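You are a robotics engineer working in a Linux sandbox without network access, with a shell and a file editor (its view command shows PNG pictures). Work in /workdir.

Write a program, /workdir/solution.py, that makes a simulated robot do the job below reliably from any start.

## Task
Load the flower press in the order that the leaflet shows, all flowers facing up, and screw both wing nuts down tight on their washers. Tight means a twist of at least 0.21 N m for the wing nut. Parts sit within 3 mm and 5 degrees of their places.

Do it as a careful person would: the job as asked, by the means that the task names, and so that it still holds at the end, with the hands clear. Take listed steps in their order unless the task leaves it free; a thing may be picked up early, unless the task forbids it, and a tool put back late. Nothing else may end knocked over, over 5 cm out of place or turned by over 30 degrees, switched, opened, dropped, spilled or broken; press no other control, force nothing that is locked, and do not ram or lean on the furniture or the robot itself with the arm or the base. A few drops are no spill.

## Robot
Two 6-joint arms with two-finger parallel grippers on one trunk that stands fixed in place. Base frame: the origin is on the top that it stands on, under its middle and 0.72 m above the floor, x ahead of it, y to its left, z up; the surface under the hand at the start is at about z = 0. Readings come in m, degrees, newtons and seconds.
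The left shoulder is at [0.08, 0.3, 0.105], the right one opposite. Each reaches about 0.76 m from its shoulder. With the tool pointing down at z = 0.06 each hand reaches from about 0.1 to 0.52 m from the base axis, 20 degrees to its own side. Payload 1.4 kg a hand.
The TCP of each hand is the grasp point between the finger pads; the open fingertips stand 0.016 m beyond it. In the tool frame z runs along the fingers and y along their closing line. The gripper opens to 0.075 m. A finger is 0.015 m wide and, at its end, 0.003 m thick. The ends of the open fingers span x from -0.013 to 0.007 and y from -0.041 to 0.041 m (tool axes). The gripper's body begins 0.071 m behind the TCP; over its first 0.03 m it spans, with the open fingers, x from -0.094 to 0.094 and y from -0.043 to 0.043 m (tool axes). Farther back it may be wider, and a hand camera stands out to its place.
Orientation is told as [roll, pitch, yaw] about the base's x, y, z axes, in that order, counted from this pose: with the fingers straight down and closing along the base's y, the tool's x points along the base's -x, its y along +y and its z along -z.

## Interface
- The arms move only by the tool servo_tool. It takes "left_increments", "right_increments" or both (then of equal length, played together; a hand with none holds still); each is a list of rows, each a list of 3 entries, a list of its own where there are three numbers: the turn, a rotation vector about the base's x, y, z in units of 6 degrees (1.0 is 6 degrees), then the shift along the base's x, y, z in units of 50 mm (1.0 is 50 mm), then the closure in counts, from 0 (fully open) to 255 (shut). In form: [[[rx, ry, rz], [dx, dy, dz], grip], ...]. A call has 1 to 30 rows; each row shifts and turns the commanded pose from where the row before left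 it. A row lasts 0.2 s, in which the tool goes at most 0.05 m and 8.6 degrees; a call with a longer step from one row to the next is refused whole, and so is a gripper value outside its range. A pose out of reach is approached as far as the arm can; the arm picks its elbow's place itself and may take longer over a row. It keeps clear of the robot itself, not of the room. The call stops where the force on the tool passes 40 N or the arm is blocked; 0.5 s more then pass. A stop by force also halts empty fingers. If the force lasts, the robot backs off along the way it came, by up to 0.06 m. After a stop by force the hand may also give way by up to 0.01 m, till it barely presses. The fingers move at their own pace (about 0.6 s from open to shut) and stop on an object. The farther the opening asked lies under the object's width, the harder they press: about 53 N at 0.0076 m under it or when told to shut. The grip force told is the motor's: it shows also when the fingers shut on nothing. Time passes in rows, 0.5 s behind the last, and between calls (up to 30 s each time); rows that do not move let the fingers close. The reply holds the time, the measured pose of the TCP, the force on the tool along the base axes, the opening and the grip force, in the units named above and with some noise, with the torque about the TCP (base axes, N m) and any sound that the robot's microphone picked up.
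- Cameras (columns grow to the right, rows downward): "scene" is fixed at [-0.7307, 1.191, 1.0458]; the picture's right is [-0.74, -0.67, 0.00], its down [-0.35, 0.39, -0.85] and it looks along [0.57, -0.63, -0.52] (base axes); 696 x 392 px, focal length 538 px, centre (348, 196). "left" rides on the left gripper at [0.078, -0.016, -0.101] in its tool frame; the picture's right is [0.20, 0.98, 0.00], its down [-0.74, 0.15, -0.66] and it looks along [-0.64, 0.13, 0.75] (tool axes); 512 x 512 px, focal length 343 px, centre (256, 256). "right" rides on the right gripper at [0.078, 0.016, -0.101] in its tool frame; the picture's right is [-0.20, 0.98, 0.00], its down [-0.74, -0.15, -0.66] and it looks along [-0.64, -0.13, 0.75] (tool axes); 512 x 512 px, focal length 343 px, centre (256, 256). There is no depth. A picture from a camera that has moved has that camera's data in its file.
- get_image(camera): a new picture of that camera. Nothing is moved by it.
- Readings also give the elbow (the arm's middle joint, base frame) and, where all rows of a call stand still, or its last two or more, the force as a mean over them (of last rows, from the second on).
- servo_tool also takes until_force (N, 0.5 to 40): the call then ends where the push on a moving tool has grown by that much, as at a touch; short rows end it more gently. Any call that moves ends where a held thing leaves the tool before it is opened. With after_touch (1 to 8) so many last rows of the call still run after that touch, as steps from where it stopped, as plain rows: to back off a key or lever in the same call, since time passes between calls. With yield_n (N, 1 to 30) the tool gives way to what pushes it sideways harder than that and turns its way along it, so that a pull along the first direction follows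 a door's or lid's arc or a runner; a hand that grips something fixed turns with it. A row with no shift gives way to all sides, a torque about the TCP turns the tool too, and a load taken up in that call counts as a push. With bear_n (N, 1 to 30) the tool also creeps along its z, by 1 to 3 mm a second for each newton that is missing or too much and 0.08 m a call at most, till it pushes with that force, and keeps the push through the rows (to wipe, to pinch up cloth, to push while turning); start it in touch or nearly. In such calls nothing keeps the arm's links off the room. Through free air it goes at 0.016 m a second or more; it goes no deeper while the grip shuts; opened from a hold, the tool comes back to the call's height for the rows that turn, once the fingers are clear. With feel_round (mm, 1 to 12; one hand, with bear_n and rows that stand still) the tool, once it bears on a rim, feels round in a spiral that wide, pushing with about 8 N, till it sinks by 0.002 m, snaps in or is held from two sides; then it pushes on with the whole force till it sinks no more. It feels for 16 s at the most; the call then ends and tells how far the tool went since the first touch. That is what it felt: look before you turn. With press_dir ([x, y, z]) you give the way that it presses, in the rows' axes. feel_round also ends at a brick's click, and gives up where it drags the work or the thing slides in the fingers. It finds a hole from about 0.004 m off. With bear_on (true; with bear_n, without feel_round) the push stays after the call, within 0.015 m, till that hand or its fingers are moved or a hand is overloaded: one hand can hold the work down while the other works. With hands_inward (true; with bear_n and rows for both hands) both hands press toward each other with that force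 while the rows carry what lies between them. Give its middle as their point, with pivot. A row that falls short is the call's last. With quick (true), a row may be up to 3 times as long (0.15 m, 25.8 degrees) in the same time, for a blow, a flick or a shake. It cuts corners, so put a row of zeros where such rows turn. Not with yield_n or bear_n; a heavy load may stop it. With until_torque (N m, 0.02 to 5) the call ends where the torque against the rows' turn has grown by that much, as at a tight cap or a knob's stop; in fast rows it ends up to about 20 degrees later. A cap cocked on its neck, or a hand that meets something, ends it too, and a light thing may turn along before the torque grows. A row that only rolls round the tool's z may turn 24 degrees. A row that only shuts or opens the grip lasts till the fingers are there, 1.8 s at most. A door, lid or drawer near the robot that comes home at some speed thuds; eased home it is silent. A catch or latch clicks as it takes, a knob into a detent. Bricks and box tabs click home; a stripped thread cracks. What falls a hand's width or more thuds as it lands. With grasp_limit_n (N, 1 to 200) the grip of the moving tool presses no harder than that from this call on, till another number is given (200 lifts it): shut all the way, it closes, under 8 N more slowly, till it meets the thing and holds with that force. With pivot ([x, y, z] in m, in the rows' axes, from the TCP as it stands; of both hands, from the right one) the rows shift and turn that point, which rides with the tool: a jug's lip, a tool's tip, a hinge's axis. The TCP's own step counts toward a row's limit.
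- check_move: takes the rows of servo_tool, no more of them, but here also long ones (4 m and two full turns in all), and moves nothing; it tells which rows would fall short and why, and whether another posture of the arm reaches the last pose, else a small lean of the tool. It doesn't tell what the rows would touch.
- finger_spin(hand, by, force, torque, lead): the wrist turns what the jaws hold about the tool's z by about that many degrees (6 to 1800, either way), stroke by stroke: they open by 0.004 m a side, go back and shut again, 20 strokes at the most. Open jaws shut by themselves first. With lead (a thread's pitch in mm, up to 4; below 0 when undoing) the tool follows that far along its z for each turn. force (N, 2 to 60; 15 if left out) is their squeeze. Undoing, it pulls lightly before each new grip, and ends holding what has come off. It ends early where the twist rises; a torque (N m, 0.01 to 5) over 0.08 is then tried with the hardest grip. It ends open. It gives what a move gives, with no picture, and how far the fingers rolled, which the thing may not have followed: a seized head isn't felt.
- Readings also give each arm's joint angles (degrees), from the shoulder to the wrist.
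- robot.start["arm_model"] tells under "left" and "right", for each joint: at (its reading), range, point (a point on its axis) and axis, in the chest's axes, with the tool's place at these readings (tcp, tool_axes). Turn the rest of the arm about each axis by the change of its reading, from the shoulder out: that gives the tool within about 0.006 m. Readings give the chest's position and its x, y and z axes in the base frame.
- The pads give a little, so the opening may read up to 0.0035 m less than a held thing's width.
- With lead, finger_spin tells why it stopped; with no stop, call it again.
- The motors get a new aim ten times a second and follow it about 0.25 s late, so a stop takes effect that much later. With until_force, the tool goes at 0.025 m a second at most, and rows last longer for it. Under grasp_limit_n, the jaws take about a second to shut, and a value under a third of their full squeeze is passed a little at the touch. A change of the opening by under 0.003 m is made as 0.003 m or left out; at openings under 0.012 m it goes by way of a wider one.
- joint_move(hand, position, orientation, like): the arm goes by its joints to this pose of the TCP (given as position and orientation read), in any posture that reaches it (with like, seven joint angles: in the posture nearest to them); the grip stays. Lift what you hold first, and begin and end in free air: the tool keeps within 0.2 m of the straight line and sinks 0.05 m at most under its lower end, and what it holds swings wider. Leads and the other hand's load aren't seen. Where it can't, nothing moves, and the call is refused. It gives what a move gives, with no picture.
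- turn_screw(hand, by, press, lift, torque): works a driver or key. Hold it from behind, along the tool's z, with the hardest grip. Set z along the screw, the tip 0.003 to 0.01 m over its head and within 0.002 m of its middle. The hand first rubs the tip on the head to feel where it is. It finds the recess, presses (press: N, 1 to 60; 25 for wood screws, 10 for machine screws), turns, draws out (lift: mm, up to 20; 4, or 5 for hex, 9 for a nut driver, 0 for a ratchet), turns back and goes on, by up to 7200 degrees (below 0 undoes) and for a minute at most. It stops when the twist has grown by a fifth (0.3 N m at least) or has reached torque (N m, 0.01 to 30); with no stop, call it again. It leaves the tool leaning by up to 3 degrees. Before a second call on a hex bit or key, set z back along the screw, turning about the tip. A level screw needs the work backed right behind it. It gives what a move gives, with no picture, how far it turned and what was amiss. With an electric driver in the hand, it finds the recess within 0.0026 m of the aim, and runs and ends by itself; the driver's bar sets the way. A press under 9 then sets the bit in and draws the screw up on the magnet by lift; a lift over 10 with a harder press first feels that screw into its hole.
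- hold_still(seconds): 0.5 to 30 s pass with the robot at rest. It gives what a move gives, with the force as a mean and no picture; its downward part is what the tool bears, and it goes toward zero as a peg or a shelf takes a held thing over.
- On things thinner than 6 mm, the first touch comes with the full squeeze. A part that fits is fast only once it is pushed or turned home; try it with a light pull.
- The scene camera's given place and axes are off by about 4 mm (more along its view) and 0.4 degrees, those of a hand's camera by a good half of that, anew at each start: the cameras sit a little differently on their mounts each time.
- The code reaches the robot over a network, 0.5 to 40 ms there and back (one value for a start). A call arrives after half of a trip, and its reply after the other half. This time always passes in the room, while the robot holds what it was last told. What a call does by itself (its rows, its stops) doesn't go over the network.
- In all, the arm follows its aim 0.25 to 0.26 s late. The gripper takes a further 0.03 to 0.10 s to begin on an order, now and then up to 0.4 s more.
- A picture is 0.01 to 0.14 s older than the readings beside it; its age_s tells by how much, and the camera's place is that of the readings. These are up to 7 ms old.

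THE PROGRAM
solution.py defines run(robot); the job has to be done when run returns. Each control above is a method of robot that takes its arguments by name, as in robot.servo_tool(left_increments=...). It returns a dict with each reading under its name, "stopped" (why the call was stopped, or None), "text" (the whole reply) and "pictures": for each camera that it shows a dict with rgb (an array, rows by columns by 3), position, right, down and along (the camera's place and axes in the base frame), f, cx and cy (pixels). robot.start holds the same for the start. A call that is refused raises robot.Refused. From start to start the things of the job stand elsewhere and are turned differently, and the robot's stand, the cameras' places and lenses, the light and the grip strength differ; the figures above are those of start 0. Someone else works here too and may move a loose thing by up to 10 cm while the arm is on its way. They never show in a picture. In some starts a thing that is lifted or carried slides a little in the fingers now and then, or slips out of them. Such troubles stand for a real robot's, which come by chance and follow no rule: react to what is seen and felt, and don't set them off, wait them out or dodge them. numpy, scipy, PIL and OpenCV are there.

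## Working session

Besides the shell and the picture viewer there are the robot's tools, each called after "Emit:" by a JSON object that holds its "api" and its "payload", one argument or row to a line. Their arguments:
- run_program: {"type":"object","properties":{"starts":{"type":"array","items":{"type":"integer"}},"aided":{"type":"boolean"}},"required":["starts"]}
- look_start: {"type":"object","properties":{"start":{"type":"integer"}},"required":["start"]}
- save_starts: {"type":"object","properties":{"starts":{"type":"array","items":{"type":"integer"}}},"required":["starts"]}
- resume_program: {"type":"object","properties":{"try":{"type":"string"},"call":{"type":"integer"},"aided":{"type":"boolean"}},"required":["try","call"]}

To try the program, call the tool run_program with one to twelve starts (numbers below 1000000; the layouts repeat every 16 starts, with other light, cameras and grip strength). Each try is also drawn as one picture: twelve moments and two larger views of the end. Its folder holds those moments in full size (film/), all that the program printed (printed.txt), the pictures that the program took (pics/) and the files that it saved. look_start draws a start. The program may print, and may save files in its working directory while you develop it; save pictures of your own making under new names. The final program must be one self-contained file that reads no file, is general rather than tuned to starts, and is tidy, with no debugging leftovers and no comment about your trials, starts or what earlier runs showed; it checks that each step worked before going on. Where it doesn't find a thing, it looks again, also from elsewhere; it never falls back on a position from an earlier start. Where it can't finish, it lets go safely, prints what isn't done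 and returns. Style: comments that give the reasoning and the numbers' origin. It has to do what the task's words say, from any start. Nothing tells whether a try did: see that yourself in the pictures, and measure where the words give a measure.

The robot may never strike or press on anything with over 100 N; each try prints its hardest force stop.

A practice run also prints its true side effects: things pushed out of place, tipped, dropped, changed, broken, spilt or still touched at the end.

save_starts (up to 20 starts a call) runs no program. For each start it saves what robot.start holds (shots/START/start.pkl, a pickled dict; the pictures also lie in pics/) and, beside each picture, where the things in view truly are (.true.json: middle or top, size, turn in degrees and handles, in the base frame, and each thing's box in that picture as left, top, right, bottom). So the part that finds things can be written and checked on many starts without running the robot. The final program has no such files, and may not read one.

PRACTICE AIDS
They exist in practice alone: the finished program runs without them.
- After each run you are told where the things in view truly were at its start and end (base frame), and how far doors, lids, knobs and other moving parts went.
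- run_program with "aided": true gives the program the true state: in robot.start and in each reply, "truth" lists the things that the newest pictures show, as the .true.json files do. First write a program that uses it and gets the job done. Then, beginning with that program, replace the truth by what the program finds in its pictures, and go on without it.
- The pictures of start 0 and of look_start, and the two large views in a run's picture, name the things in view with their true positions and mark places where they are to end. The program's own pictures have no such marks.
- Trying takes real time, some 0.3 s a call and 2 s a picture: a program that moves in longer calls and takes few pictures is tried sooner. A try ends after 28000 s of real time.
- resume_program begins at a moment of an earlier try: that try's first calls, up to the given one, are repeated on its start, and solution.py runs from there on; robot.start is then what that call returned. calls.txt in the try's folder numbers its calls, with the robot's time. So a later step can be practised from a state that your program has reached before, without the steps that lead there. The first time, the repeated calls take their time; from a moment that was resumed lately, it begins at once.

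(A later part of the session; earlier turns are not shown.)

Emit:
{"api": "run_program", "payload": {
  "starts": [212,213,214,215,216,217,218,219,220,221,222,223]
}}

```text
start 212: the program ran to its end; ended at 1273 s after 909 calls; force stops 0; side effects: none; picture: runs/052_start212/film.png
truly, at the start (base frame, m): corrugated card pad middle [0.275, 0.195, 0.017], turned 0.0 degrees; flower blotter middle [0.275, -0.177, 0.016], turned 0.0 degrees; corrugated card pad middle [0.275, 0.277, 0.017], turned 0.0 degrees; flower blotter middle [0.275, -0.259, 0.016], turned 0.0 degrees; corrugated card pad middle [0.275, 0.359, 0.017], turned 0.0 degrees; flower blotter middle [0.275, -0.095, 0.016], turned 0.0 degrees; corrugated card pad middle [0.275, 0.441, 0.017], turned 0.0 degrees; flower press lid middle [0.275, -0.34, 0.02], turned 0.0 degrees; flower press base middle [0.275, 0.05, 0.033], turned -90.0 degrees; project board middle [0.275, 0.05, 0.008], turned -90.0 degrees; leaflet middle [0.518, 0.123, 0.273], turned -89.0 degrees; yellow t-shirt middle [0.14, 0.64, 0.032], its own corners (two of the hem, then the upper outer ends) [[0.144, 0.561, 0.001], [0.141, 0.633, 0.001], [0.244, 0.679, 0.001], [0.065, 0.579, 0.001]], the middle of its top edge [0.165, 0.734, 0.002], 21% lying open; gift tag rack middle [0.715, -0.26, 0.147], turned 90.0 degrees; round gift tag middle [0.715, -0.332, 0.154], turned 90.0 degrees; round gift tag middle [0.715, -0.26, 0.154], turned 90.0 degrees; round gift tag middle [0.715, -0.188, 0.154], turned 90.0 degrees
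truly, at the end (base frame, m): corrugated card pad middle [0.274, 0.05, 0.02], turned -90.0 degrees; flower blotter middle [0.274, 0.049, 0.023], turned -90.0 degrees; corrugated card pad middle [0.274, 0.05, 0.026], turned -90.0 degrees; flower blotter middle [0.274, 0.05, 0.029], turned -90.0 degrees; corrugated card pad middle [0.274, 0.051, 0.032], turned -90.0 degrees; flower blotter middle [0.274, 0.05, 0.035], turned -90.0 degrees; corrugated card pad middle [0.275, 0.051, 0.038], turned -91.0 degrees; flower press lid middle [0.275, 0.05, 0.045], turned -91.0 degrees; washer middle [0.276, 0.133, 0.05], turned -91.0 degrees; wing nut middle [0.276, 0.133, 0.06], turned 132.0 degrees; yellow t-shirt middle [0.14, 0.64, 0.032], its own corners (two of the hem, then the upper outer ends) [[0.144, 0.561, 0.001], [0.141, 0.633, 0.001], [0.244, 0.679, 0.001], [0.065, 0.579, 0.001]], the middle of its top edge [0.165, 0.734, 0.002], 21% lying open; flower press base middle [0.275, 0.05, 0.033], turned -90.0 degrees; leaflet middle [0.037, -0.403, -0.187], turned -90.0 degrees; project board middle [0.275, 0.05, 0.008], turned -90.0 degrees; leaflet middle [0.518, 0.123, 0.273], turned -89.0 degrees
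The press is loaded as the leaflet shows, and both wing nuts are tight.

start 213: the program ran to its end; ended at 1235 s after 881 calls; force stops 0; side effects: none; picture: runs/052_start213/film.png
truly, at the start (base frame, m): corrugated card pad middle [0.275, 0.195, 0.017], turned 0.0 degrees; flower blotter middle [0.275, -0.177, 0.016], turned 0.0 degrees; corrugated card pad middle [0.275, 0.277, 0.017], turned 0.0 degrees; flower blotter middle [0.275, -0.259, 0.016], turned 0.0 degrees; corrugated card pad middle [0.275, 0.359, 0.017], turned 0.0 degrees; flower blotter middle [0.275, -0.095, 0.016], turned 0.0 degrees; corrugated card pad middle [0.275, 0.441, 0.017], turned 0.0 degrees; flower press lid middle [0.275, -0.34, 0.02], turned 0.0 degrees; washer middle [0.19, 0.025, 0.017], turned -90.0 degrees; washer middle [0.19, -0.025, 0.017], turned -90.0 degrees; wing nut middle [0.096, 0.089, 0.005], turned 111.0 degrees; wing nut middle [0.114, 0.153, 0.005], turned -105.0 degrees; flower press base middle [0.275, 0.05, 0.033], turned -90.0 degrees; project board middle [0.275, 0.05, 0.008], turned -90.0 degrees; leaflet middle [0.524, 0.063, 0.273], turned -90.0 degrees; yellow t-shirt middle [0.14, 0.64, 0.032], its own corners (two of the hem, then the upper outer ends) [[0.144, 0.561, 0.001], [0.141, 0.633, 0.001], [0.244, 0.679, 0.001], [0.065, 0.579, 0.001]], the middle of its top edge [0.165, 0.734, 0.002], 21% lying open
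truly, at the end (base frame, m): corrugated card pad middle [0.276, 0.049, 0.02], turned -90.0 degrees; flower blotter middle [0.275, 0.05, 0.023], turned -90.0 degrees; corrugated card pad middle [0.274, 0.05, 0.026], turned -90.0 degrees; flower blotter middle [0.274, 0.05, 0.029], turned -90.0 degrees; corrugated card pad middle [0.274, 0.05, 0.032], turned -90.0 degrees; flower blotter middle [0.275, 0.049, 0.035], turned -90.0 degrees; corrugated card pad middle [0.275, 0.049, 0.038], turned -90.0 degrees; flower press lid middle [0.274, 0.05, 0.045], turned -90.0 degrees; washer middle [0.275, 0.132, 0.05], turned -105.0 degrees; wing nut middle [0.275, -0.033, 0.06], turned -170.0 degrees; wing nut middle [0.276, 0.133, 0.06], turned 132.0 degrees; yellow t-shirt middle [0.14, 0.64, 0.032], its own corners (two of the hem, then the upper outer ends) [[0.144, 0.561, 0.001], [0.141, 0.633, 0.001], [0.244, 0.679, 0.001], [0.065, 0.579, 0.001]], the middle of its top edge [0.165, 0.734, 0.002], 21% lying open; flower press base middle [0.275, 0.05, 0.033], turned -90.0 degrees; project board middle [0.275, 0.05, 0.008], turned -90.0 degrees
The press is loaded as the leaflet shows, and both wing nuts are tight.

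start 214: the program ran to its end; ended at 1335 s after 958 calls; force stops 0; side effects: none; picture: runs/052_start214/film.png
truly, at the start (base frame, m): corrugated card pad middle [0.275, 0.195, 0.017], turned 0.0 degrees; flower blotter middle [0.275, -0.177, 0.016], turned 0.0 degrees; corrugated card pad middle [0.275, 0.277, 0.017], turned 0.0 degrees; flower blotter middle [0.275, -0.259, 0.016], turned 0.0 degrees; corrugated card pad middle [0.275, 0.359, 0.017], turned 0.0 degrees; flower blotter middle [0.275, -0.095, 0.016], turned 0.0 degrees; corrugated card pad middle [0.275, 0.441, 0.017], turned 0.0 degrees; flower press lid middle [0.275, -0.34, 0.02], turned 0.0 degrees; wing nut middle [0.097, -0.013, 0.005], turned -6.0 degrees; flower press base middle [0.275, 0.05, 0.033], turned -90.0 degrees; project board middle [0.275, 0.05, 0.008], turned -90.0 degrees; leaflet middle [0.516, 0.024, 0.273], turned -94.0 degrees; yellow t-shirt middle [0.14, 0.64, 0.032], its own corners (two of the hem, then the upper outer ends) [[0.144, 0.561, 0.001], [0.141, 0.633, 0.001], [0.244, 0.679, 0.001], [0.065, 0.579, 0.001]], the middle of its top edge [0.165, 0.734, 0.002], 21% lying open; gift tag rack middle [0.715, -0.26, 0.147], turned 90.0 degrees; round gift tag middle [0.715, -0.332, 0.154], turned 90.0 degrees; round gift tag middle [0.715, -0.26, 0.154], turned 90.0 degrees
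truly, at the end (base frame, m): corrugated card pad middle [0.275, 0.049, 0.02], turned -90.0 degrees; flower blotter middle [0.274, 0.05, 0.023], turned -90.0 degrees; corrugated card pad middle [0.274, 0.049, 0.026], turned -90.0 degrees; flower blotter middle [0.274, 0.05, 0.029], turned -90.0 degrees; corrugated card pad middle [0.274, 0.05, 0.032], turned -90.0 degrees; flower blotter middle [0.274, 0.051, 0.035], turned -90.0 degrees; corrugated card pad middle [0.276, 0.049, 0.038], turned -90.0 degrees; flower press lid middle [0.276, 0.049, 0.045], turned -90.0 degrees; washer middle [0.275, 0.132, 0.05], turned -91.0 degrees; wing nut middle [0.276, 0.133, 0.06], turned 123.0 degrees; yellow t-shirt middle [0.14, 0.64, 0.032], its own corners (two of the hem, then the upper outer ends) [[0.144, 0.561, 0.001], [0.141, 0.633, 0.001], [0.244, 0.679, 0.001], [0.065, 0.579, 0.001]], the middle of its top edge [0.165, 0.734, 0.002], 21% lying open; leaflet middle [0.037, -0.403, -0.187], turned -90.0 degrees; flower press base middle [0.275, 0.05, 0.033], turned -90.0 degrees; project board middle [0.275, 0.05, 0.008], turned -90.0 degrees
The press is loaded as the leaflet shows, and both wing nuts are tight.

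start 215: the program ran to its end; ended at 2804 s after 2003 calls; force stops 0; side effects: none; picture: runs/052_start215/film.png
truly, at the start (base frame, m): corrugated card pad middle [0.275, 0.195, 0.017], turned 0.0 degrees; flower blotter middle [0.275, -0.177, 0.016], turned 0.0 degrees; corrugated card pad middle [0.275, 0.277, 0.017], turned 0.0 degrees; flower blotter middle [0.275, -0.259, 0.016], turned 0.0 degrees; corrugated card pad middle [0.275, 0.359, 0.017], turned 0.0 degrees; flower blotter middle [0.275, -0.095, 0.016], turned 0.0 degrees; corrugated card pad middle [0.275, 0.441, 0.017], turned 0.0 degrees; flower press lid middle [0.275, -0.34, 0.02], turned 0.0 degrees; washer middle [0.19, 0.025, 0.017], turned -90.0 degrees; washer middle [0.19, -0.025, 0.017], turned -90.0 degrees; wing nut middle [0.216, 0.135, 0.011], turned -102.0 degrees; wing nut middle [0.121, -0.071, 0.005], turned 115.0 degrees; flower press base middle [0.275, 0.05, 0.033], turned -90.0 degrees; project board middle [0.275, 0.05, 0.008], turned -90.0 degrees; leaflet middle [0.509, 0.02, 0.273], turned -94.0 degrees; yellow t-shirt middle [0.14, 0.64, 0.032], its own corners (two of the hem, then the upper outer ends) [[0.144, 0.561, 0.001], [0.141, 0.633, 0.001], [0.244, 0.679, 0.001], [0.065, 0.579, 0.001]], the middle of its top edge [0.165, 0.734, 0.002], 21% lying open
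truly, at the end (base frame, m): corrugated card pad middle [0.275, 0.049, 0.02], turned -90.0 degrees; flower blotter middle [0.275, 0.05, 0.023], turned -90.0 degrees; corrugated card pad middle [0.275, 0.05, 0.026], turned -90.0 degrees; flower blotter middle [0.275, 0.051, 0.029], turned -90.0 degrees; corrugated card pad middle [0.275, 0.051, 0.032], turned -90.0 degrees; flower blotter middle [0.274, 0.05, 0.034], turned -90.0 degrees; corrugated card pad middle [0.275, 0.05, 0.037], turned -90.0 degrees; flower press lid middle [0.274, 0.05, 0.044], turned -90.0 degrees; wing nut middle [0.183, 0.084, 0.011], turned -71.0 degrees; wing nut middle [0.121, -0.071, 0.005], turned 115.0 degrees; yellow t-shirt middle [0.14, 0.64, 0.032], its own corners (two of the hem, then the upper outer ends) [[0.144, 0.561, 0.001], [0.141, 0.633, 0.001], [0.244, 0.679, 0.001], [0.065, 0.579, 0.001]], the middle of its top edge [0.165, 0.734, 0.002], 21% lying open
Trying again: no washer is to be found.
Trying again: no washer is to be found.
Trying again: no washer is to be found.
Trying again: no washer is to be found.
Trying again: no washer is to be found.
Trying again: no washer is to be found.
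Trying again: no washer is to be found.
Trying again: no washer is to be found.
Not finished: putting a washer on has failed 8 times.
Still to be fitted: 1 x washer, 2 x wing nut

start 216: the program ran to its end; ended at 1316 s after 937 calls; force stops 0; side effects: none; picture: runs/052_start216/film.png
truly, at the start (base frame, m): corrugated card pad middle [0.275, 0.195, 0.017], turned 0.0 degrees; flower blotter middle [0.275, -0.177, 0.016], turned 0.0 degrees; corrugated card pad middle [0.275, 0.277, 0.017], turned 0.0 degrees; flower blotter middle [0.275, -0.259, 0.016], turned 0.0 degrees; corrugated card pad middle [0.275, 0.359, 0.017], turned 0.0 degrees; flower blotter middle [0.275, -0.095, 0.016], turned 0.0 degrees; corrugated card pad middle [0.275, 0.441, 0.017], turned 0.0 degrees; flower press lid middle [0.275, -0.34, 0.02], turned 0.0 degrees; washer middle [0.19, 0.025, 0.017], turned -90.0 degrees; washer middle [0.19, -0.025, 0.017], turned -90.0 degrees; wing nut middle [0.117, -0.044, 0.005], turned 38.0 degrees; wing nut middle [0.079, 0.08, 0.005], turned 93.0 degrees; flower press base middle [0.275, 0.05, 0.033], turned -90.0 degrees; project board middle [0.275, 0.05, 0.008], turned -90.0 degrees; leaflet middle [0.513, 0.103, 0.273], turned -90.0 degrees; filled resin mould middle [0.7, 0.33, 0.146], turned 90.0 degrees
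truly, at the end (base frame, m): corrugated card pad middle [0.276, 0.05, 0.02], turned -90.0 degrees; flower blotter middle [0.275, 0.05, 0.023], turned -90.0 degrees; corrugated card pad middle [0.275, 0.05, 0.026], turned -90.0 degrees; flower blotter middle [0.275, 0.05, 0.029], turned -90.0 degrees; corrugated card pad middle [0.276, 0.05, 0.032], turned -90.0 degrees; flower blotter middle [0.276, 0.05, 0.035], turned -90.0 degrees; corrugated card pad middle [0.275, 0.05, 0.038], turned -90.0 degrees; flower press lid middle [0.275, 0.049, 0.045], turned -90.0 degrees; washer middle [0.275, 0.132, 0.05], turned -92.0 degrees; wing nut middle [0.275, -0.033, 0.06], turned 177.0 degrees; wing nut middle [0.276, 0.133, 0.06], turned 133.0 degrees; yellow t-shirt middle [0.14, 0.64, 0.032], its own corners (two of the hem, then the upper outer ends) [[0.144, 0.561, 0.001], [0.141, 0.633, 0.001], [0.244, 0.679, 0.001], [0.065, 0.579, 0.001]], the middle of its top edge [0.165, 0.734, 0.002], 21% lying open; leaflet middle [0.037, -0.403, -0.187], turned -90.0 degrees; flower press base middle [0.275, 0.05, 0.033], turned -90.0 degrees; project board middle [0.275, 0.05, 0.008], turned -90.0 degrees
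The press is loaded as the leaflet shows, and both wing nuts are tight.

start 217: the program ran to its end; ended at 1362 s after 1043 calls; force stops 0; side effects: none; picture: runs/052_start217/film.png
truly, at the start (base frame, m): corrugated card pad middle [0.275, 0.195, 0.017], turned 0.0 degrees; flower blotter middle [0.275, -0.177, 0.016], turned 0.0 degrees; corrugated card pad middle [0.275, 0.277, 0.017], turned 0.0 degrees; flower blotter middle [0.275, -0.259, 0.016], turned 0.0 degrees; corrugated card pad middle [0.275, 0.359, 0.017], turned 0.0 degrees; flower blotter middle [0.275, -0.095, 0.016], turned 0.0 degrees; corrugated card pad middle [0.275, 0.441, 0.017], turned 0.0 degrees; flower press lid middle [0.275, -0.34, 0.02], turned 0.0 degrees; washer middle [0.19, 0.025, 0.017], turned -90.0 degrees; wing nut middle [0.123, 0.17, 0.005], turned -117.0 degrees; wing nut middle [0.116, -0.067, 0.005], turned -61.0 degrees; flower press base middle [0.275, 0.05, 0.033], turned -90.0 degrees; project board middle [0.275, 0.05, 0.008], turned -90.0 degrees; leaflet middle [0.526, -0.034, 0.273], turned -94.0 degrees; filled resin mould middle [0.7, 0.33, 0.146], turned 90.0 degrees; yellow t-shirt middle [0.14, 0.64, 0.032], its own corners (two of the hem, then the upper outer ends) [[0.144, 0.561, 0.001], [0.141, 0.633, 0.001], [0.244, 0.679, 0.001], [0.065, 0.579, 0.001]], the middle of its top edge [0.165, 0.734, 0.002], 21% lying open
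truly, at the end (base frame, m): corrugated card pad middle [0.274, 0.05, 0.02], turned -90.0 degrees; flower blotter middle [0.274, 0.05, 0.023], turned -90.0 degrees; corrugated card pad middle [0.274, 0.05, 0.026], turned -90.0 degrees; flower blotter middle [0.274, 0.051, 0.029], turned -90.0 degrees; corrugated card pad middle [0.274, 0.051, 0.032], turned -90.0 degrees; flower blotter middle [0.274, 0.051, 0.035], turned -90.0 degrees; corrugated card pad middle [0.275, 0.051, 0.038], turned -91.0 degrees; flower press lid middle [0.274, 0.051, 0.045], turned -90.0 degrees; washer middle [0.276, 0.133, 0.05], turned -113.0 degrees; wing nut middle [0.276, 0.133, 0.06], turned 132.0 degrees; wing nut middle [0.275, -0.033, 0.06], turned -167.0 degrees; yellow t-shirt middle [0.14, 0.64, 0.032], its own corners (two of the hem, then the upper outer ends) [[0.144, 0.561, 0.001], [0.141, 0.633, 0.001], [0.244, 0.679, 0.001], [0.065, 0.579, 0.001]], the middle of its top edge [0.165, 0.734, 0.002], 21% lying open; leaflet middle [0.037, -0.403, -0.187], turned -90.0 degrees
The press is loaded as the leaflet shows, and both wing nuts are tight.

start 218: the program ran to its end; ended at 342 s after 306 calls; force stops 0; side effects: none; picture: runs/052_start218/film.png
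truly, at the start (base frame, m): corrugated card pad middle [0.275, 0.195, 0.017], turned 0.0 degrees; flower blotter middle [0.275, -0.177, 0.016], turned 0.0 degrees; corrugated card pad middle [0.275, 0.277, 0.017], turned 0.0 degrees; flower blotter middle [0.275, -0.259, 0.016], turned 0.0 degrees; corrugated card pad middle [0.275, 0.359, 0.017], turned 0.0 degrees; flower blotter middle [0.275, -0.095, 0.016], turned 0.0 degrees; corrugated card pad middle [0.275, 0.441, 0.017], turned 0.0 degrees; flower press lid middle [0.275, -0.34, 0.02], turned 0.0 degrees; flower press base middle [0.275, 0.05, 0.033], turned -90.0 degrees; project board middle [0.275, 0.05, 0.008], turned -90.0 degrees; leaflet middle [0.534, -0.014, 0.273], turned -94.0 degrees; filled resin mould middle [0.7, 0.33, 0.146], turned 90.0 degrees; yellow t-shirt middle [0.14, 0.64, 0.032], its own corners (two of the hem, then the upper outer ends) [[0.144, 0.561, 0.001], [0.141, 0.633, 0.001], [0.244, 0.679, 0.001], [0.065, 0.579, 0.001]], the middle of its top edge [0.165, 0.734, 0.002], 21% lying open; dish of teal paint middle [0.71, 0.44, 0.148], turned 90.0 degrees
truly, at the end (base frame, m): corrugated card pad middle [0.274, 0.05, 0.032], turned -90.0 degrees; flower blotter middle [0.275, 0.05, 0.049], turned -89.0 degrees; corrugated card pad middle [0.275, 0.441, 0.017], turned 0.0 degrees; flower press lid middle [0.275, -0.34, 0.02], turned 0.0 degrees; washer middle [0.19, 0.025, 0.017], turned -90.0 degrees; wing nut middle [0.143, -0.013, 0.006], turned -48.0 degrees; yellow t-shirt middle [0.14, 0.64, 0.032], its own corners (two of the hem, then the upper outer ends) [[0.144, 0.561, 0.001], [0.141, 0.633, 0.001], [0.244, 0.679, 0.001], [0.065, 0.579, 0.001]], the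 middle of its top edge [0.165, 0.734, 0.002], 21% lying open; leaflet middle [0.037, -0.403, -0.187], turned -90.0 degrees; flower press base middle [0.275, 0.05, 0.033], turned -90.0 degrees; project board middle [0.275, 0.05, 0.008], turned -90.0 degrees
Trying again: the purple blotter does not go onto the bolts.
Not finished: there is no place for the purple blotter.
Still to be fitted: 1 x pad, 1 x purple blotter, 1 x lid, 2 x washer, 2 x wing nut

start 219: the program ran to its end; ended at 1312 s after 921 calls; force stops 0; side effects: none; picture: runs/052_start219/film.png
truly, at the start (base frame, m): corrugated card pad middle [0.275, 0.195, 0.017], turned 0.0 degrees; flower blotter middle [0.275, -0.177, 0.016], turned 0.0 degrees; corrugated card pad middle [0.275, 0.277, 0.017], turned 0.0 degrees; flower blotter middle [0.275, -0.259, 0.016], turned 0.0 degrees; corrugated card pad middle [0.275, 0.359, 0.017], turned 0.0 degrees; flower blotter middle [0.275, -0.095, 0.016], turned 0.0 degrees; corrugated card pad middle [0.275, 0.441, 0.017], turned 0.0 degrees; flower press lid middle [0.275, -0.34, 0.02], turned 0.0 degrees; washer middle [0.19, 0.025, 0.017], turned -90.0 degrees; washer middle [0.19, -0.025, 0.017], turned -90.0 degrees; wing nut middle [0.08, 0.09, 0.005], turned 66.0 degrees; wing nut middle [0.109, -0.058, 0.005], turned 147.0 degrees; flower press base middle [0.275, 0.05, 0.033], turned -90.0 degrees; project board middle [0.275, 0.05, 0.008], turned -90.0 degrees; leaflet middle [0.522, -0.033, 0.273], turned -87.0 degrees; yellow t-shirt middle [0.14, 0.64, 0.032], its own corners (two of the hem, then the upper outer ends) [[0.144, 0.561, 0.001], [0.141, 0.633, 0.001], [0.244, 0.679, 0.001], [0.065, 0.579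, 0.001]], the middle of its top edge [0.165, 0.734, 0.002], 21% lying open
truly, at the end (base frame, m): corrugated card pad middle [0.274, 0.05, 0.02], turned -90.0 degrees; flower blotter middle [0.274, 0.05, 0.023], turned -90.0 degrees; corrugated card pad middle [0.274, 0.051, 0.026], turned -90.0 degrees; flower blotter middle [0.274, 0.05, 0.029], turned -90.0 degrees; corrugated card pad middle [0.274, 0.051, 0.032], turned -90.0 degrees; flower blotter middle [0.274, 0.049, 0.035], turned -90.0 degrees; corrugated card pad middle [0.275, 0.049, 0.038], turned -90.0 degrees; flower press lid middle [0.274, 0.05, 0.045], turned -90.0 degrees; washer middle [0.275, 0.133, 0.05], turned -93.0 degrees; wing nut middle [0.275, 0.133, 0.06], turned 135.0 degrees; wing nut middle [0.274, -0.033, 0.06], turned -167.0 degrees; yellow t-shirt middle [0.14, 0.64, 0.032], its own corners (two of the hem, then the upper outer ends) [[0.144, 0.561, 0.001], [0.141, 0.633, 0.001], [0.244, 0.679, 0.001], [0.065, 0.579, 0.001]], the middle of its top edge [0.165, 0.734, 0.002], 21% lying open; flower press base middle [0.275, 0.05, 0.033], turned -90.0 degrees; project board middle [0.275, 0.05, 0.008], turned -90.0 degrees
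Trying again: the wing nut does not show where it was believed to be.
The press is loaded as the leaflet shows, and both wing nuts are tight.

start 220: the program ran to its end; ended at 1500 s after 1082 calls; force stops 1, the hardest at 40 N; side effects: none; picture: runs/052_start220/film.png
truly, at the start (base frame, m): corrugated card pad middle [0.275, 0.395, 0.017], turned 0.0 degrees; flower blotter middle [0.275, 0.023, 0.016], turned 0.0 degrees; corrugated card pad middle [0.275, 0.477, 0.017], turned 0.0 degrees; flower blotter middle [0.275, -0.059, 0.016], turned 0.0 degrees; corrugated card pad middle [0.275, 0.559, 0.017], turned 0.0 degrees; flower blotter middle [0.275, 0.105, 0.016], turned 0.0 degrees; corrugated card pad middle [0.275, 0.641, 0.017], turned 0.0 degrees; flower press lid middle [0.275, -0.14, 0.02], turned 0.0 degrees; wing nut middle [0.12, 0.224, 0.005], turned 137.0 degrees; wing nut middle [0.218, 0.265, 0.011], turned -92.0 degrees; flower press base middle [0.275, 0.25, 0.033], turned -90.0 degrees; project board middle [0.275, 0.25, 0.008], turned -90.0 degrees; leaflet middle [0.521, 0.223, 0.273], turned -84.0 degrees; badge shell middle [0.725, -0.28, 0.143], turned 90.0 degrees; badge shell middle [0.725, -0.355, 0.143], turned 90.0 degrees; badge shell middle [0.725, -0.43, 0.143], turned 90.0 degrees
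truly, at the end (base frame, m): corrugated card pad middle [0.275, 0.251, 0.02], turned -90.0 degrees; flower blotter middle [0.274, 0.25, 0.023], turned -90.0 degrees; corrugated card pad middle [0.275, 0.25, 0.026], turned -90.0 degrees; corrugated card pad middle [0.274, 0.25, 0.032], turned -90.0 degrees; flower blotter middle [0.274, 0.25, 0.035], turned -90.0 degrees; flower press lid middle [0.275, 0.251, 0.045], turned -90.0 degrees; washer middle [0.274, 0.167, 0.05], turned -107.0 degrees; wing nut middle [0.275, 0.167, 0.06], turned 135.0 degrees; wing nut middle [0.276, 0.333, 0.06], turned 153.0 degrees; flower press base middle [0.275, 0.25, 0.033], turned -90.0 degrees; project board middle [0.275, 0.25, 0.008], turned -90.0 degrees; leaflet middle [0.521, 0.223, 0.273], turned -84.0 degrees; yellow t-shirt middle [0.14, 0.84, 0.032], its own corners (two of the hem, then the upper outer ends) [[0.144, 0.761, 0.001], [0.141, 0.833, 0.001], [0.244, 0.879, 0.001], [0.065, 0.779, 0.001]], the middle of its top edge [0.165, 0.934, 0.002], 21% lying open
Trying again: the wing nut lies where neither hand gets at it.
Trying again: the right arm was stopped: stopped in row 4 (right hand): the force on the tool passed its limit at 40 N (the readings are from after the stop); the commanded pose is now the measured one.
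Trying again: the wing nut has slipped out of the left hand.
The press is loaded as the leaflet shows, and both wing nuts are tight.

start 221: the program ran to its end; ended at 1542 s after 1129 calls; force stops 0; side effects: none; picture: runs/052_start221/film.png
truly, at the start (base frame, m): corrugated card pad middle [0.275, 0.195, 0.017], turned 0.0 degrees; flower blotter middle [0.275, -0.177, 0.016], turned 0.0 degrees; corrugated card pad middle [0.275, 0.277, 0.017], turned 0.0 degrees; flower blotter middle [0.275, -0.259, 0.016], turned 0.0 degrees; corrugated card pad middle [0.275, 0.359, 0.017], turned 0.0 degrees; flower blotter middle [0.275, -0.095, 0.016], turned 0.0 degrees; corrugated card pad middle [0.275, 0.441, 0.017], turned 0.0 degrees; flower press lid middle [0.275, -0.34, 0.02], turned 0.0 degrees; wing nut middle [0.144, -0.041, 0.006], turned -60.0 degrees; flower press base middle [0.275, 0.05, 0.033], turned -90.0 degrees; project board middle [0.275, 0.05, 0.008], turned -90.0 degrees; leaflet middle [0.518, 0.081, 0.273], turned -85.0 degrees; yellow t-shirt middle [0.14, 0.64, 0.032], its own corners (two of the hem, then the upper outer ends) [[0.144, 0.561, 0.001], [0.141, 0.633, 0.001], [0.244, 0.679, 0.001], [0.065, 0.579, 0.001]], the middle of its top edge [0.165, 0.734, 0.002], 21% lying open; gift tag rack middle [0.715, -0.26, 0.147], turned 90.0 degrees; round gift tag middle [0.715, -0.332, 0.154], turned 90.0 degrees; round gift tag middle [0.715, -0.26, 0.154], turned 90.0 degrees
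truly, at the end (base frame, m): corrugated card pad middle [0.275, 0.05, 0.02], turned -90.0 degrees; flower blotter middle [0.275, 0.05, 0.023], turned -90.0 degrees; corrugated card pad middle [0.275, 0.051, 0.026], turned -90.0 degrees; flower blotter middle [0.275, 0.05, 0.029], turned -90.0 degrees; corrugated card pad middle [0.275, 0.05, 0.032], turned -90.0 degrees; flower blotter middle [0.275, 0.05, 0.035], turned -90.0 degrees; corrugated card pad middle [0.276, 0.05, 0.038], turned -90.0 degrees; flower press lid middle [0.276, 0.05, 0.045], turned -90.0 degrees; washer middle [0.275, 0.133, 0.05], turned -87.0 degrees; wing nut middle [0.276, 0.133, 0.06], turned 119.0 degrees; wing nut middle [0.275, -0.033, 0.06], turned 159.0 degrees; yellow t-shirt middle [0.14, 0.64, 0.032], its own corners (two of the hem, then the upper outer ends) [[0.144, 0.561, 0.001], [0.141, 0.633, 0.001], [0.244, 0.679, 0.001], [0.065, 0.579, 0.001]], the middle of its top edge [0.165, 0.734, 0.002], 21% lying open; leaflet middle [0.037, -0.403, -0.187], turned -90.0 degrees
The press is loaded as the leaflet shows, and both wing nuts are tight.

start 222: the program ran to its end; ended at 1286 s after 923 calls; force stops 0; side effects: none; picture: runs/052_start222/film.png
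truly, at the start (base frame, m): corrugated card pad middle [0.275, 0.195, 0.017], turned 0.0 degrees; flower blotter middle [0.275, -0.177, 0.016], turned 0.0 degrees; corrugated card pad middle [0.275, 0.277, 0.017], turned 0.0 degrees; flower blotter middle [0.275, -0.259, 0.016], turned 0.0 degrees; corrugated card pad middle [0.275, 0.359, 0.017], turned 0.0 degrees; flower blotter middle [0.275, -0.095, 0.016], turned 0.0 degrees; corrugated card pad middle [0.275, 0.441, 0.017], turned 0.0 degrees; flower press lid middle [0.275, -0.34, 0.02], turned 0.0 degrees; washer middle [0.19, 0.025, 0.017], turned -90.0 degrees; washer middle [0.19, -0.025, 0.017], turned -90.0 degrees; wing nut middle [0.213, 0.103, 0.011], turned -68.0 degrees; wing nut middle [0.144, 0.09, 0.006], turned 32.0 degrees; flower press base middle [0.275, 0.05, 0.033], turned -90.0 degrees; project board middle [0.275, 0.05, 0.008], turned -90.0 degrees; leaflet middle [0.518, 0.072, 0.273], turned -91.0 degrees; yellow t-shirt middle [0.14, 0.64, 0.032], its own corners (two of the hem, then the upper outer ends) [[0.144, 0.561, 0.001], [0.141, 0.633, 0.001], [0.244, 0.679, 0.001], [0.065, 0.579, 0.001]], the middle of its top edge [0.165, 0.734, 0.002], 21% lying open
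truly, at the end (base frame, m): corrugated card pad middle [0.276, 0.05, 0.02], turned -90.0 degrees; flower blotter middle [0.274, 0.05, 0.023], turned -90.0 degrees; corrugated card pad middle [0.275, 0.05, 0.026], turned -91.0 degrees; flower blotter middle [0.275, 0.05, 0.029], turned -91.0 degrees; corrugated card pad middle [0.275, 0.05, 0.032], turned -91.0 degrees; flower blotter middle [0.274, 0.051, 0.035], turned -90.0 degrees; corrugated card pad middle [0.274, 0.05, 0.038], turned -90.0 degrees; flower press lid middle [0.274, 0.05, 0.045], turned -90.0 degrees; washer middle [0.276, 0.133, 0.05], turned -76.0 degrees; wing nut middle [0.275, 0.133, 0.06], turned 134.0 degrees; wing nut middle [0.275, -0.033, 0.06], turned -173.0 degrees; yellow t-shirt middle [0.14, 0.64, 0.032], its own corners (two of the hem, then the upper outer ends) [[0.144, 0.561, 0.001], [0.141, 0.633, 0.001], [0.244, 0.679, 0.001], [0.065, 0.579, 0.001]], the middle of its top edge [0.165, 0.734, 0.002], 21% lying open
Trying again: the wing nut lies where neither hand gets at it.
Trying again: the pad has slipped out of the left hand.
The press is loaded as the leaflet shows, and both wing nuts are tight.

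start 223: the program ran to its end; ended at 1321 s after 939 calls; force stops 0; side effects: none; picture: runs/052_start223/film.png
truly, at the start (base frame, m): corrugated card pad middle [0.275, 0.195, 0.017], turned 0.0 degrees; flower blotter middle [0.275, -0.177, 0.016], turned 0.0 degrees; corrugated card pad middle [0.275, 0.277, 0.017], turned 0.0 degrees; flower blotter middle [0.275, -0.259, 0.016], turned 0.0 degrees; corrugated card pad middle [0.275, 0.359, 0.017], turned 0.0 degrees; flower blotter middle [0.275, -0.095, 0.016], turned 0.0 degrees; corrugated card pad middle [0.275, 0.441, 0.017], turned 0.0 degrees; flower press lid middle [0.275, -0.34, 0.02], turned 0.0 degrees; wing nut middle [0.09, -0.006, 0.005], turned 150.0 degrees; wing nut middle [0.206, 0.098, 0.011], turned -133.0 degrees; flower press base middle [0.275, 0.05, 0.033], turned -90.0 degrees; project board middle [0.275, 0.05, 0.008], turned -90.0 degrees; leaflet middle [0.508, -0.017, 0.273], turned -87.0 degrees; yellow t-shirt middle [0.14, 0.64, 0.032], its own corners (two of the hem, then the upper outer ends) [[0.144, 0.561, 0.001], [0.141, 0.633, 0.001], [0.244, 0.679, 0.001], [0.065, 0.579, 0.001]], the middle of its top edge [0.165, 0.734, 0.002], 21% lying open; gift tag rack middle [0.715, -0.26, 0.147], turned 90.0 degrees; round gift tag middle [0.715, -0.332, 0.154], turned 90.0 degrees
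truly, at the end (base frame, m): corrugated card pad middle [0.275, 0.05, 0.02], turned -90.0 degrees; flower blotter middle [0.275, 0.05, 0.023], turned -90.0 degrees; corrugated card pad middle [0.274, 0.05, 0.026], turned -90.0 degrees; corrugated card pad middle [0.275, 0.05, 0.032], turned -91.0 degrees; flower blotter middle [0.274, 0.05, 0.035], turned -90.0 degrees; corrugated card pad middle [0.274, 0.049, 0.038], turned -90.0 degrees; flower press lid middle [0.275, 0.05, 0.045], turned -90.0 degrees; washer middle [0.276, 0.132, 0.05], turned -92.0 degrees; wing nut middle [0.276, 0.133, 0.06], turned 125.0 degrees; wing nut middle [0.275, -0.033, 0.06], turned -174.0 degrees; yellow t-shirt middle [0.14, 0.64, 0.032], its own corners (two of the hem, then the upper outer ends) [[0.144, 0.561, 0.001], [0.141, 0.633, 0.001], [0.244, 0.679, 0.001], [0.065, 0.579, 0.001]], the middle of its top edge [0.165, 0.734, 0.002], 21% lying open; flower press base middle [0.275, 0.05, 0.033], turned -90.0 degrees; project board middle [0.275, 0.05, 0.008], turned -90.0 degrees
Trying again: the pink blotter has slipped out of the left hand.
The press is loaded as the leaflet shows, and both wing nuts are tight.
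```

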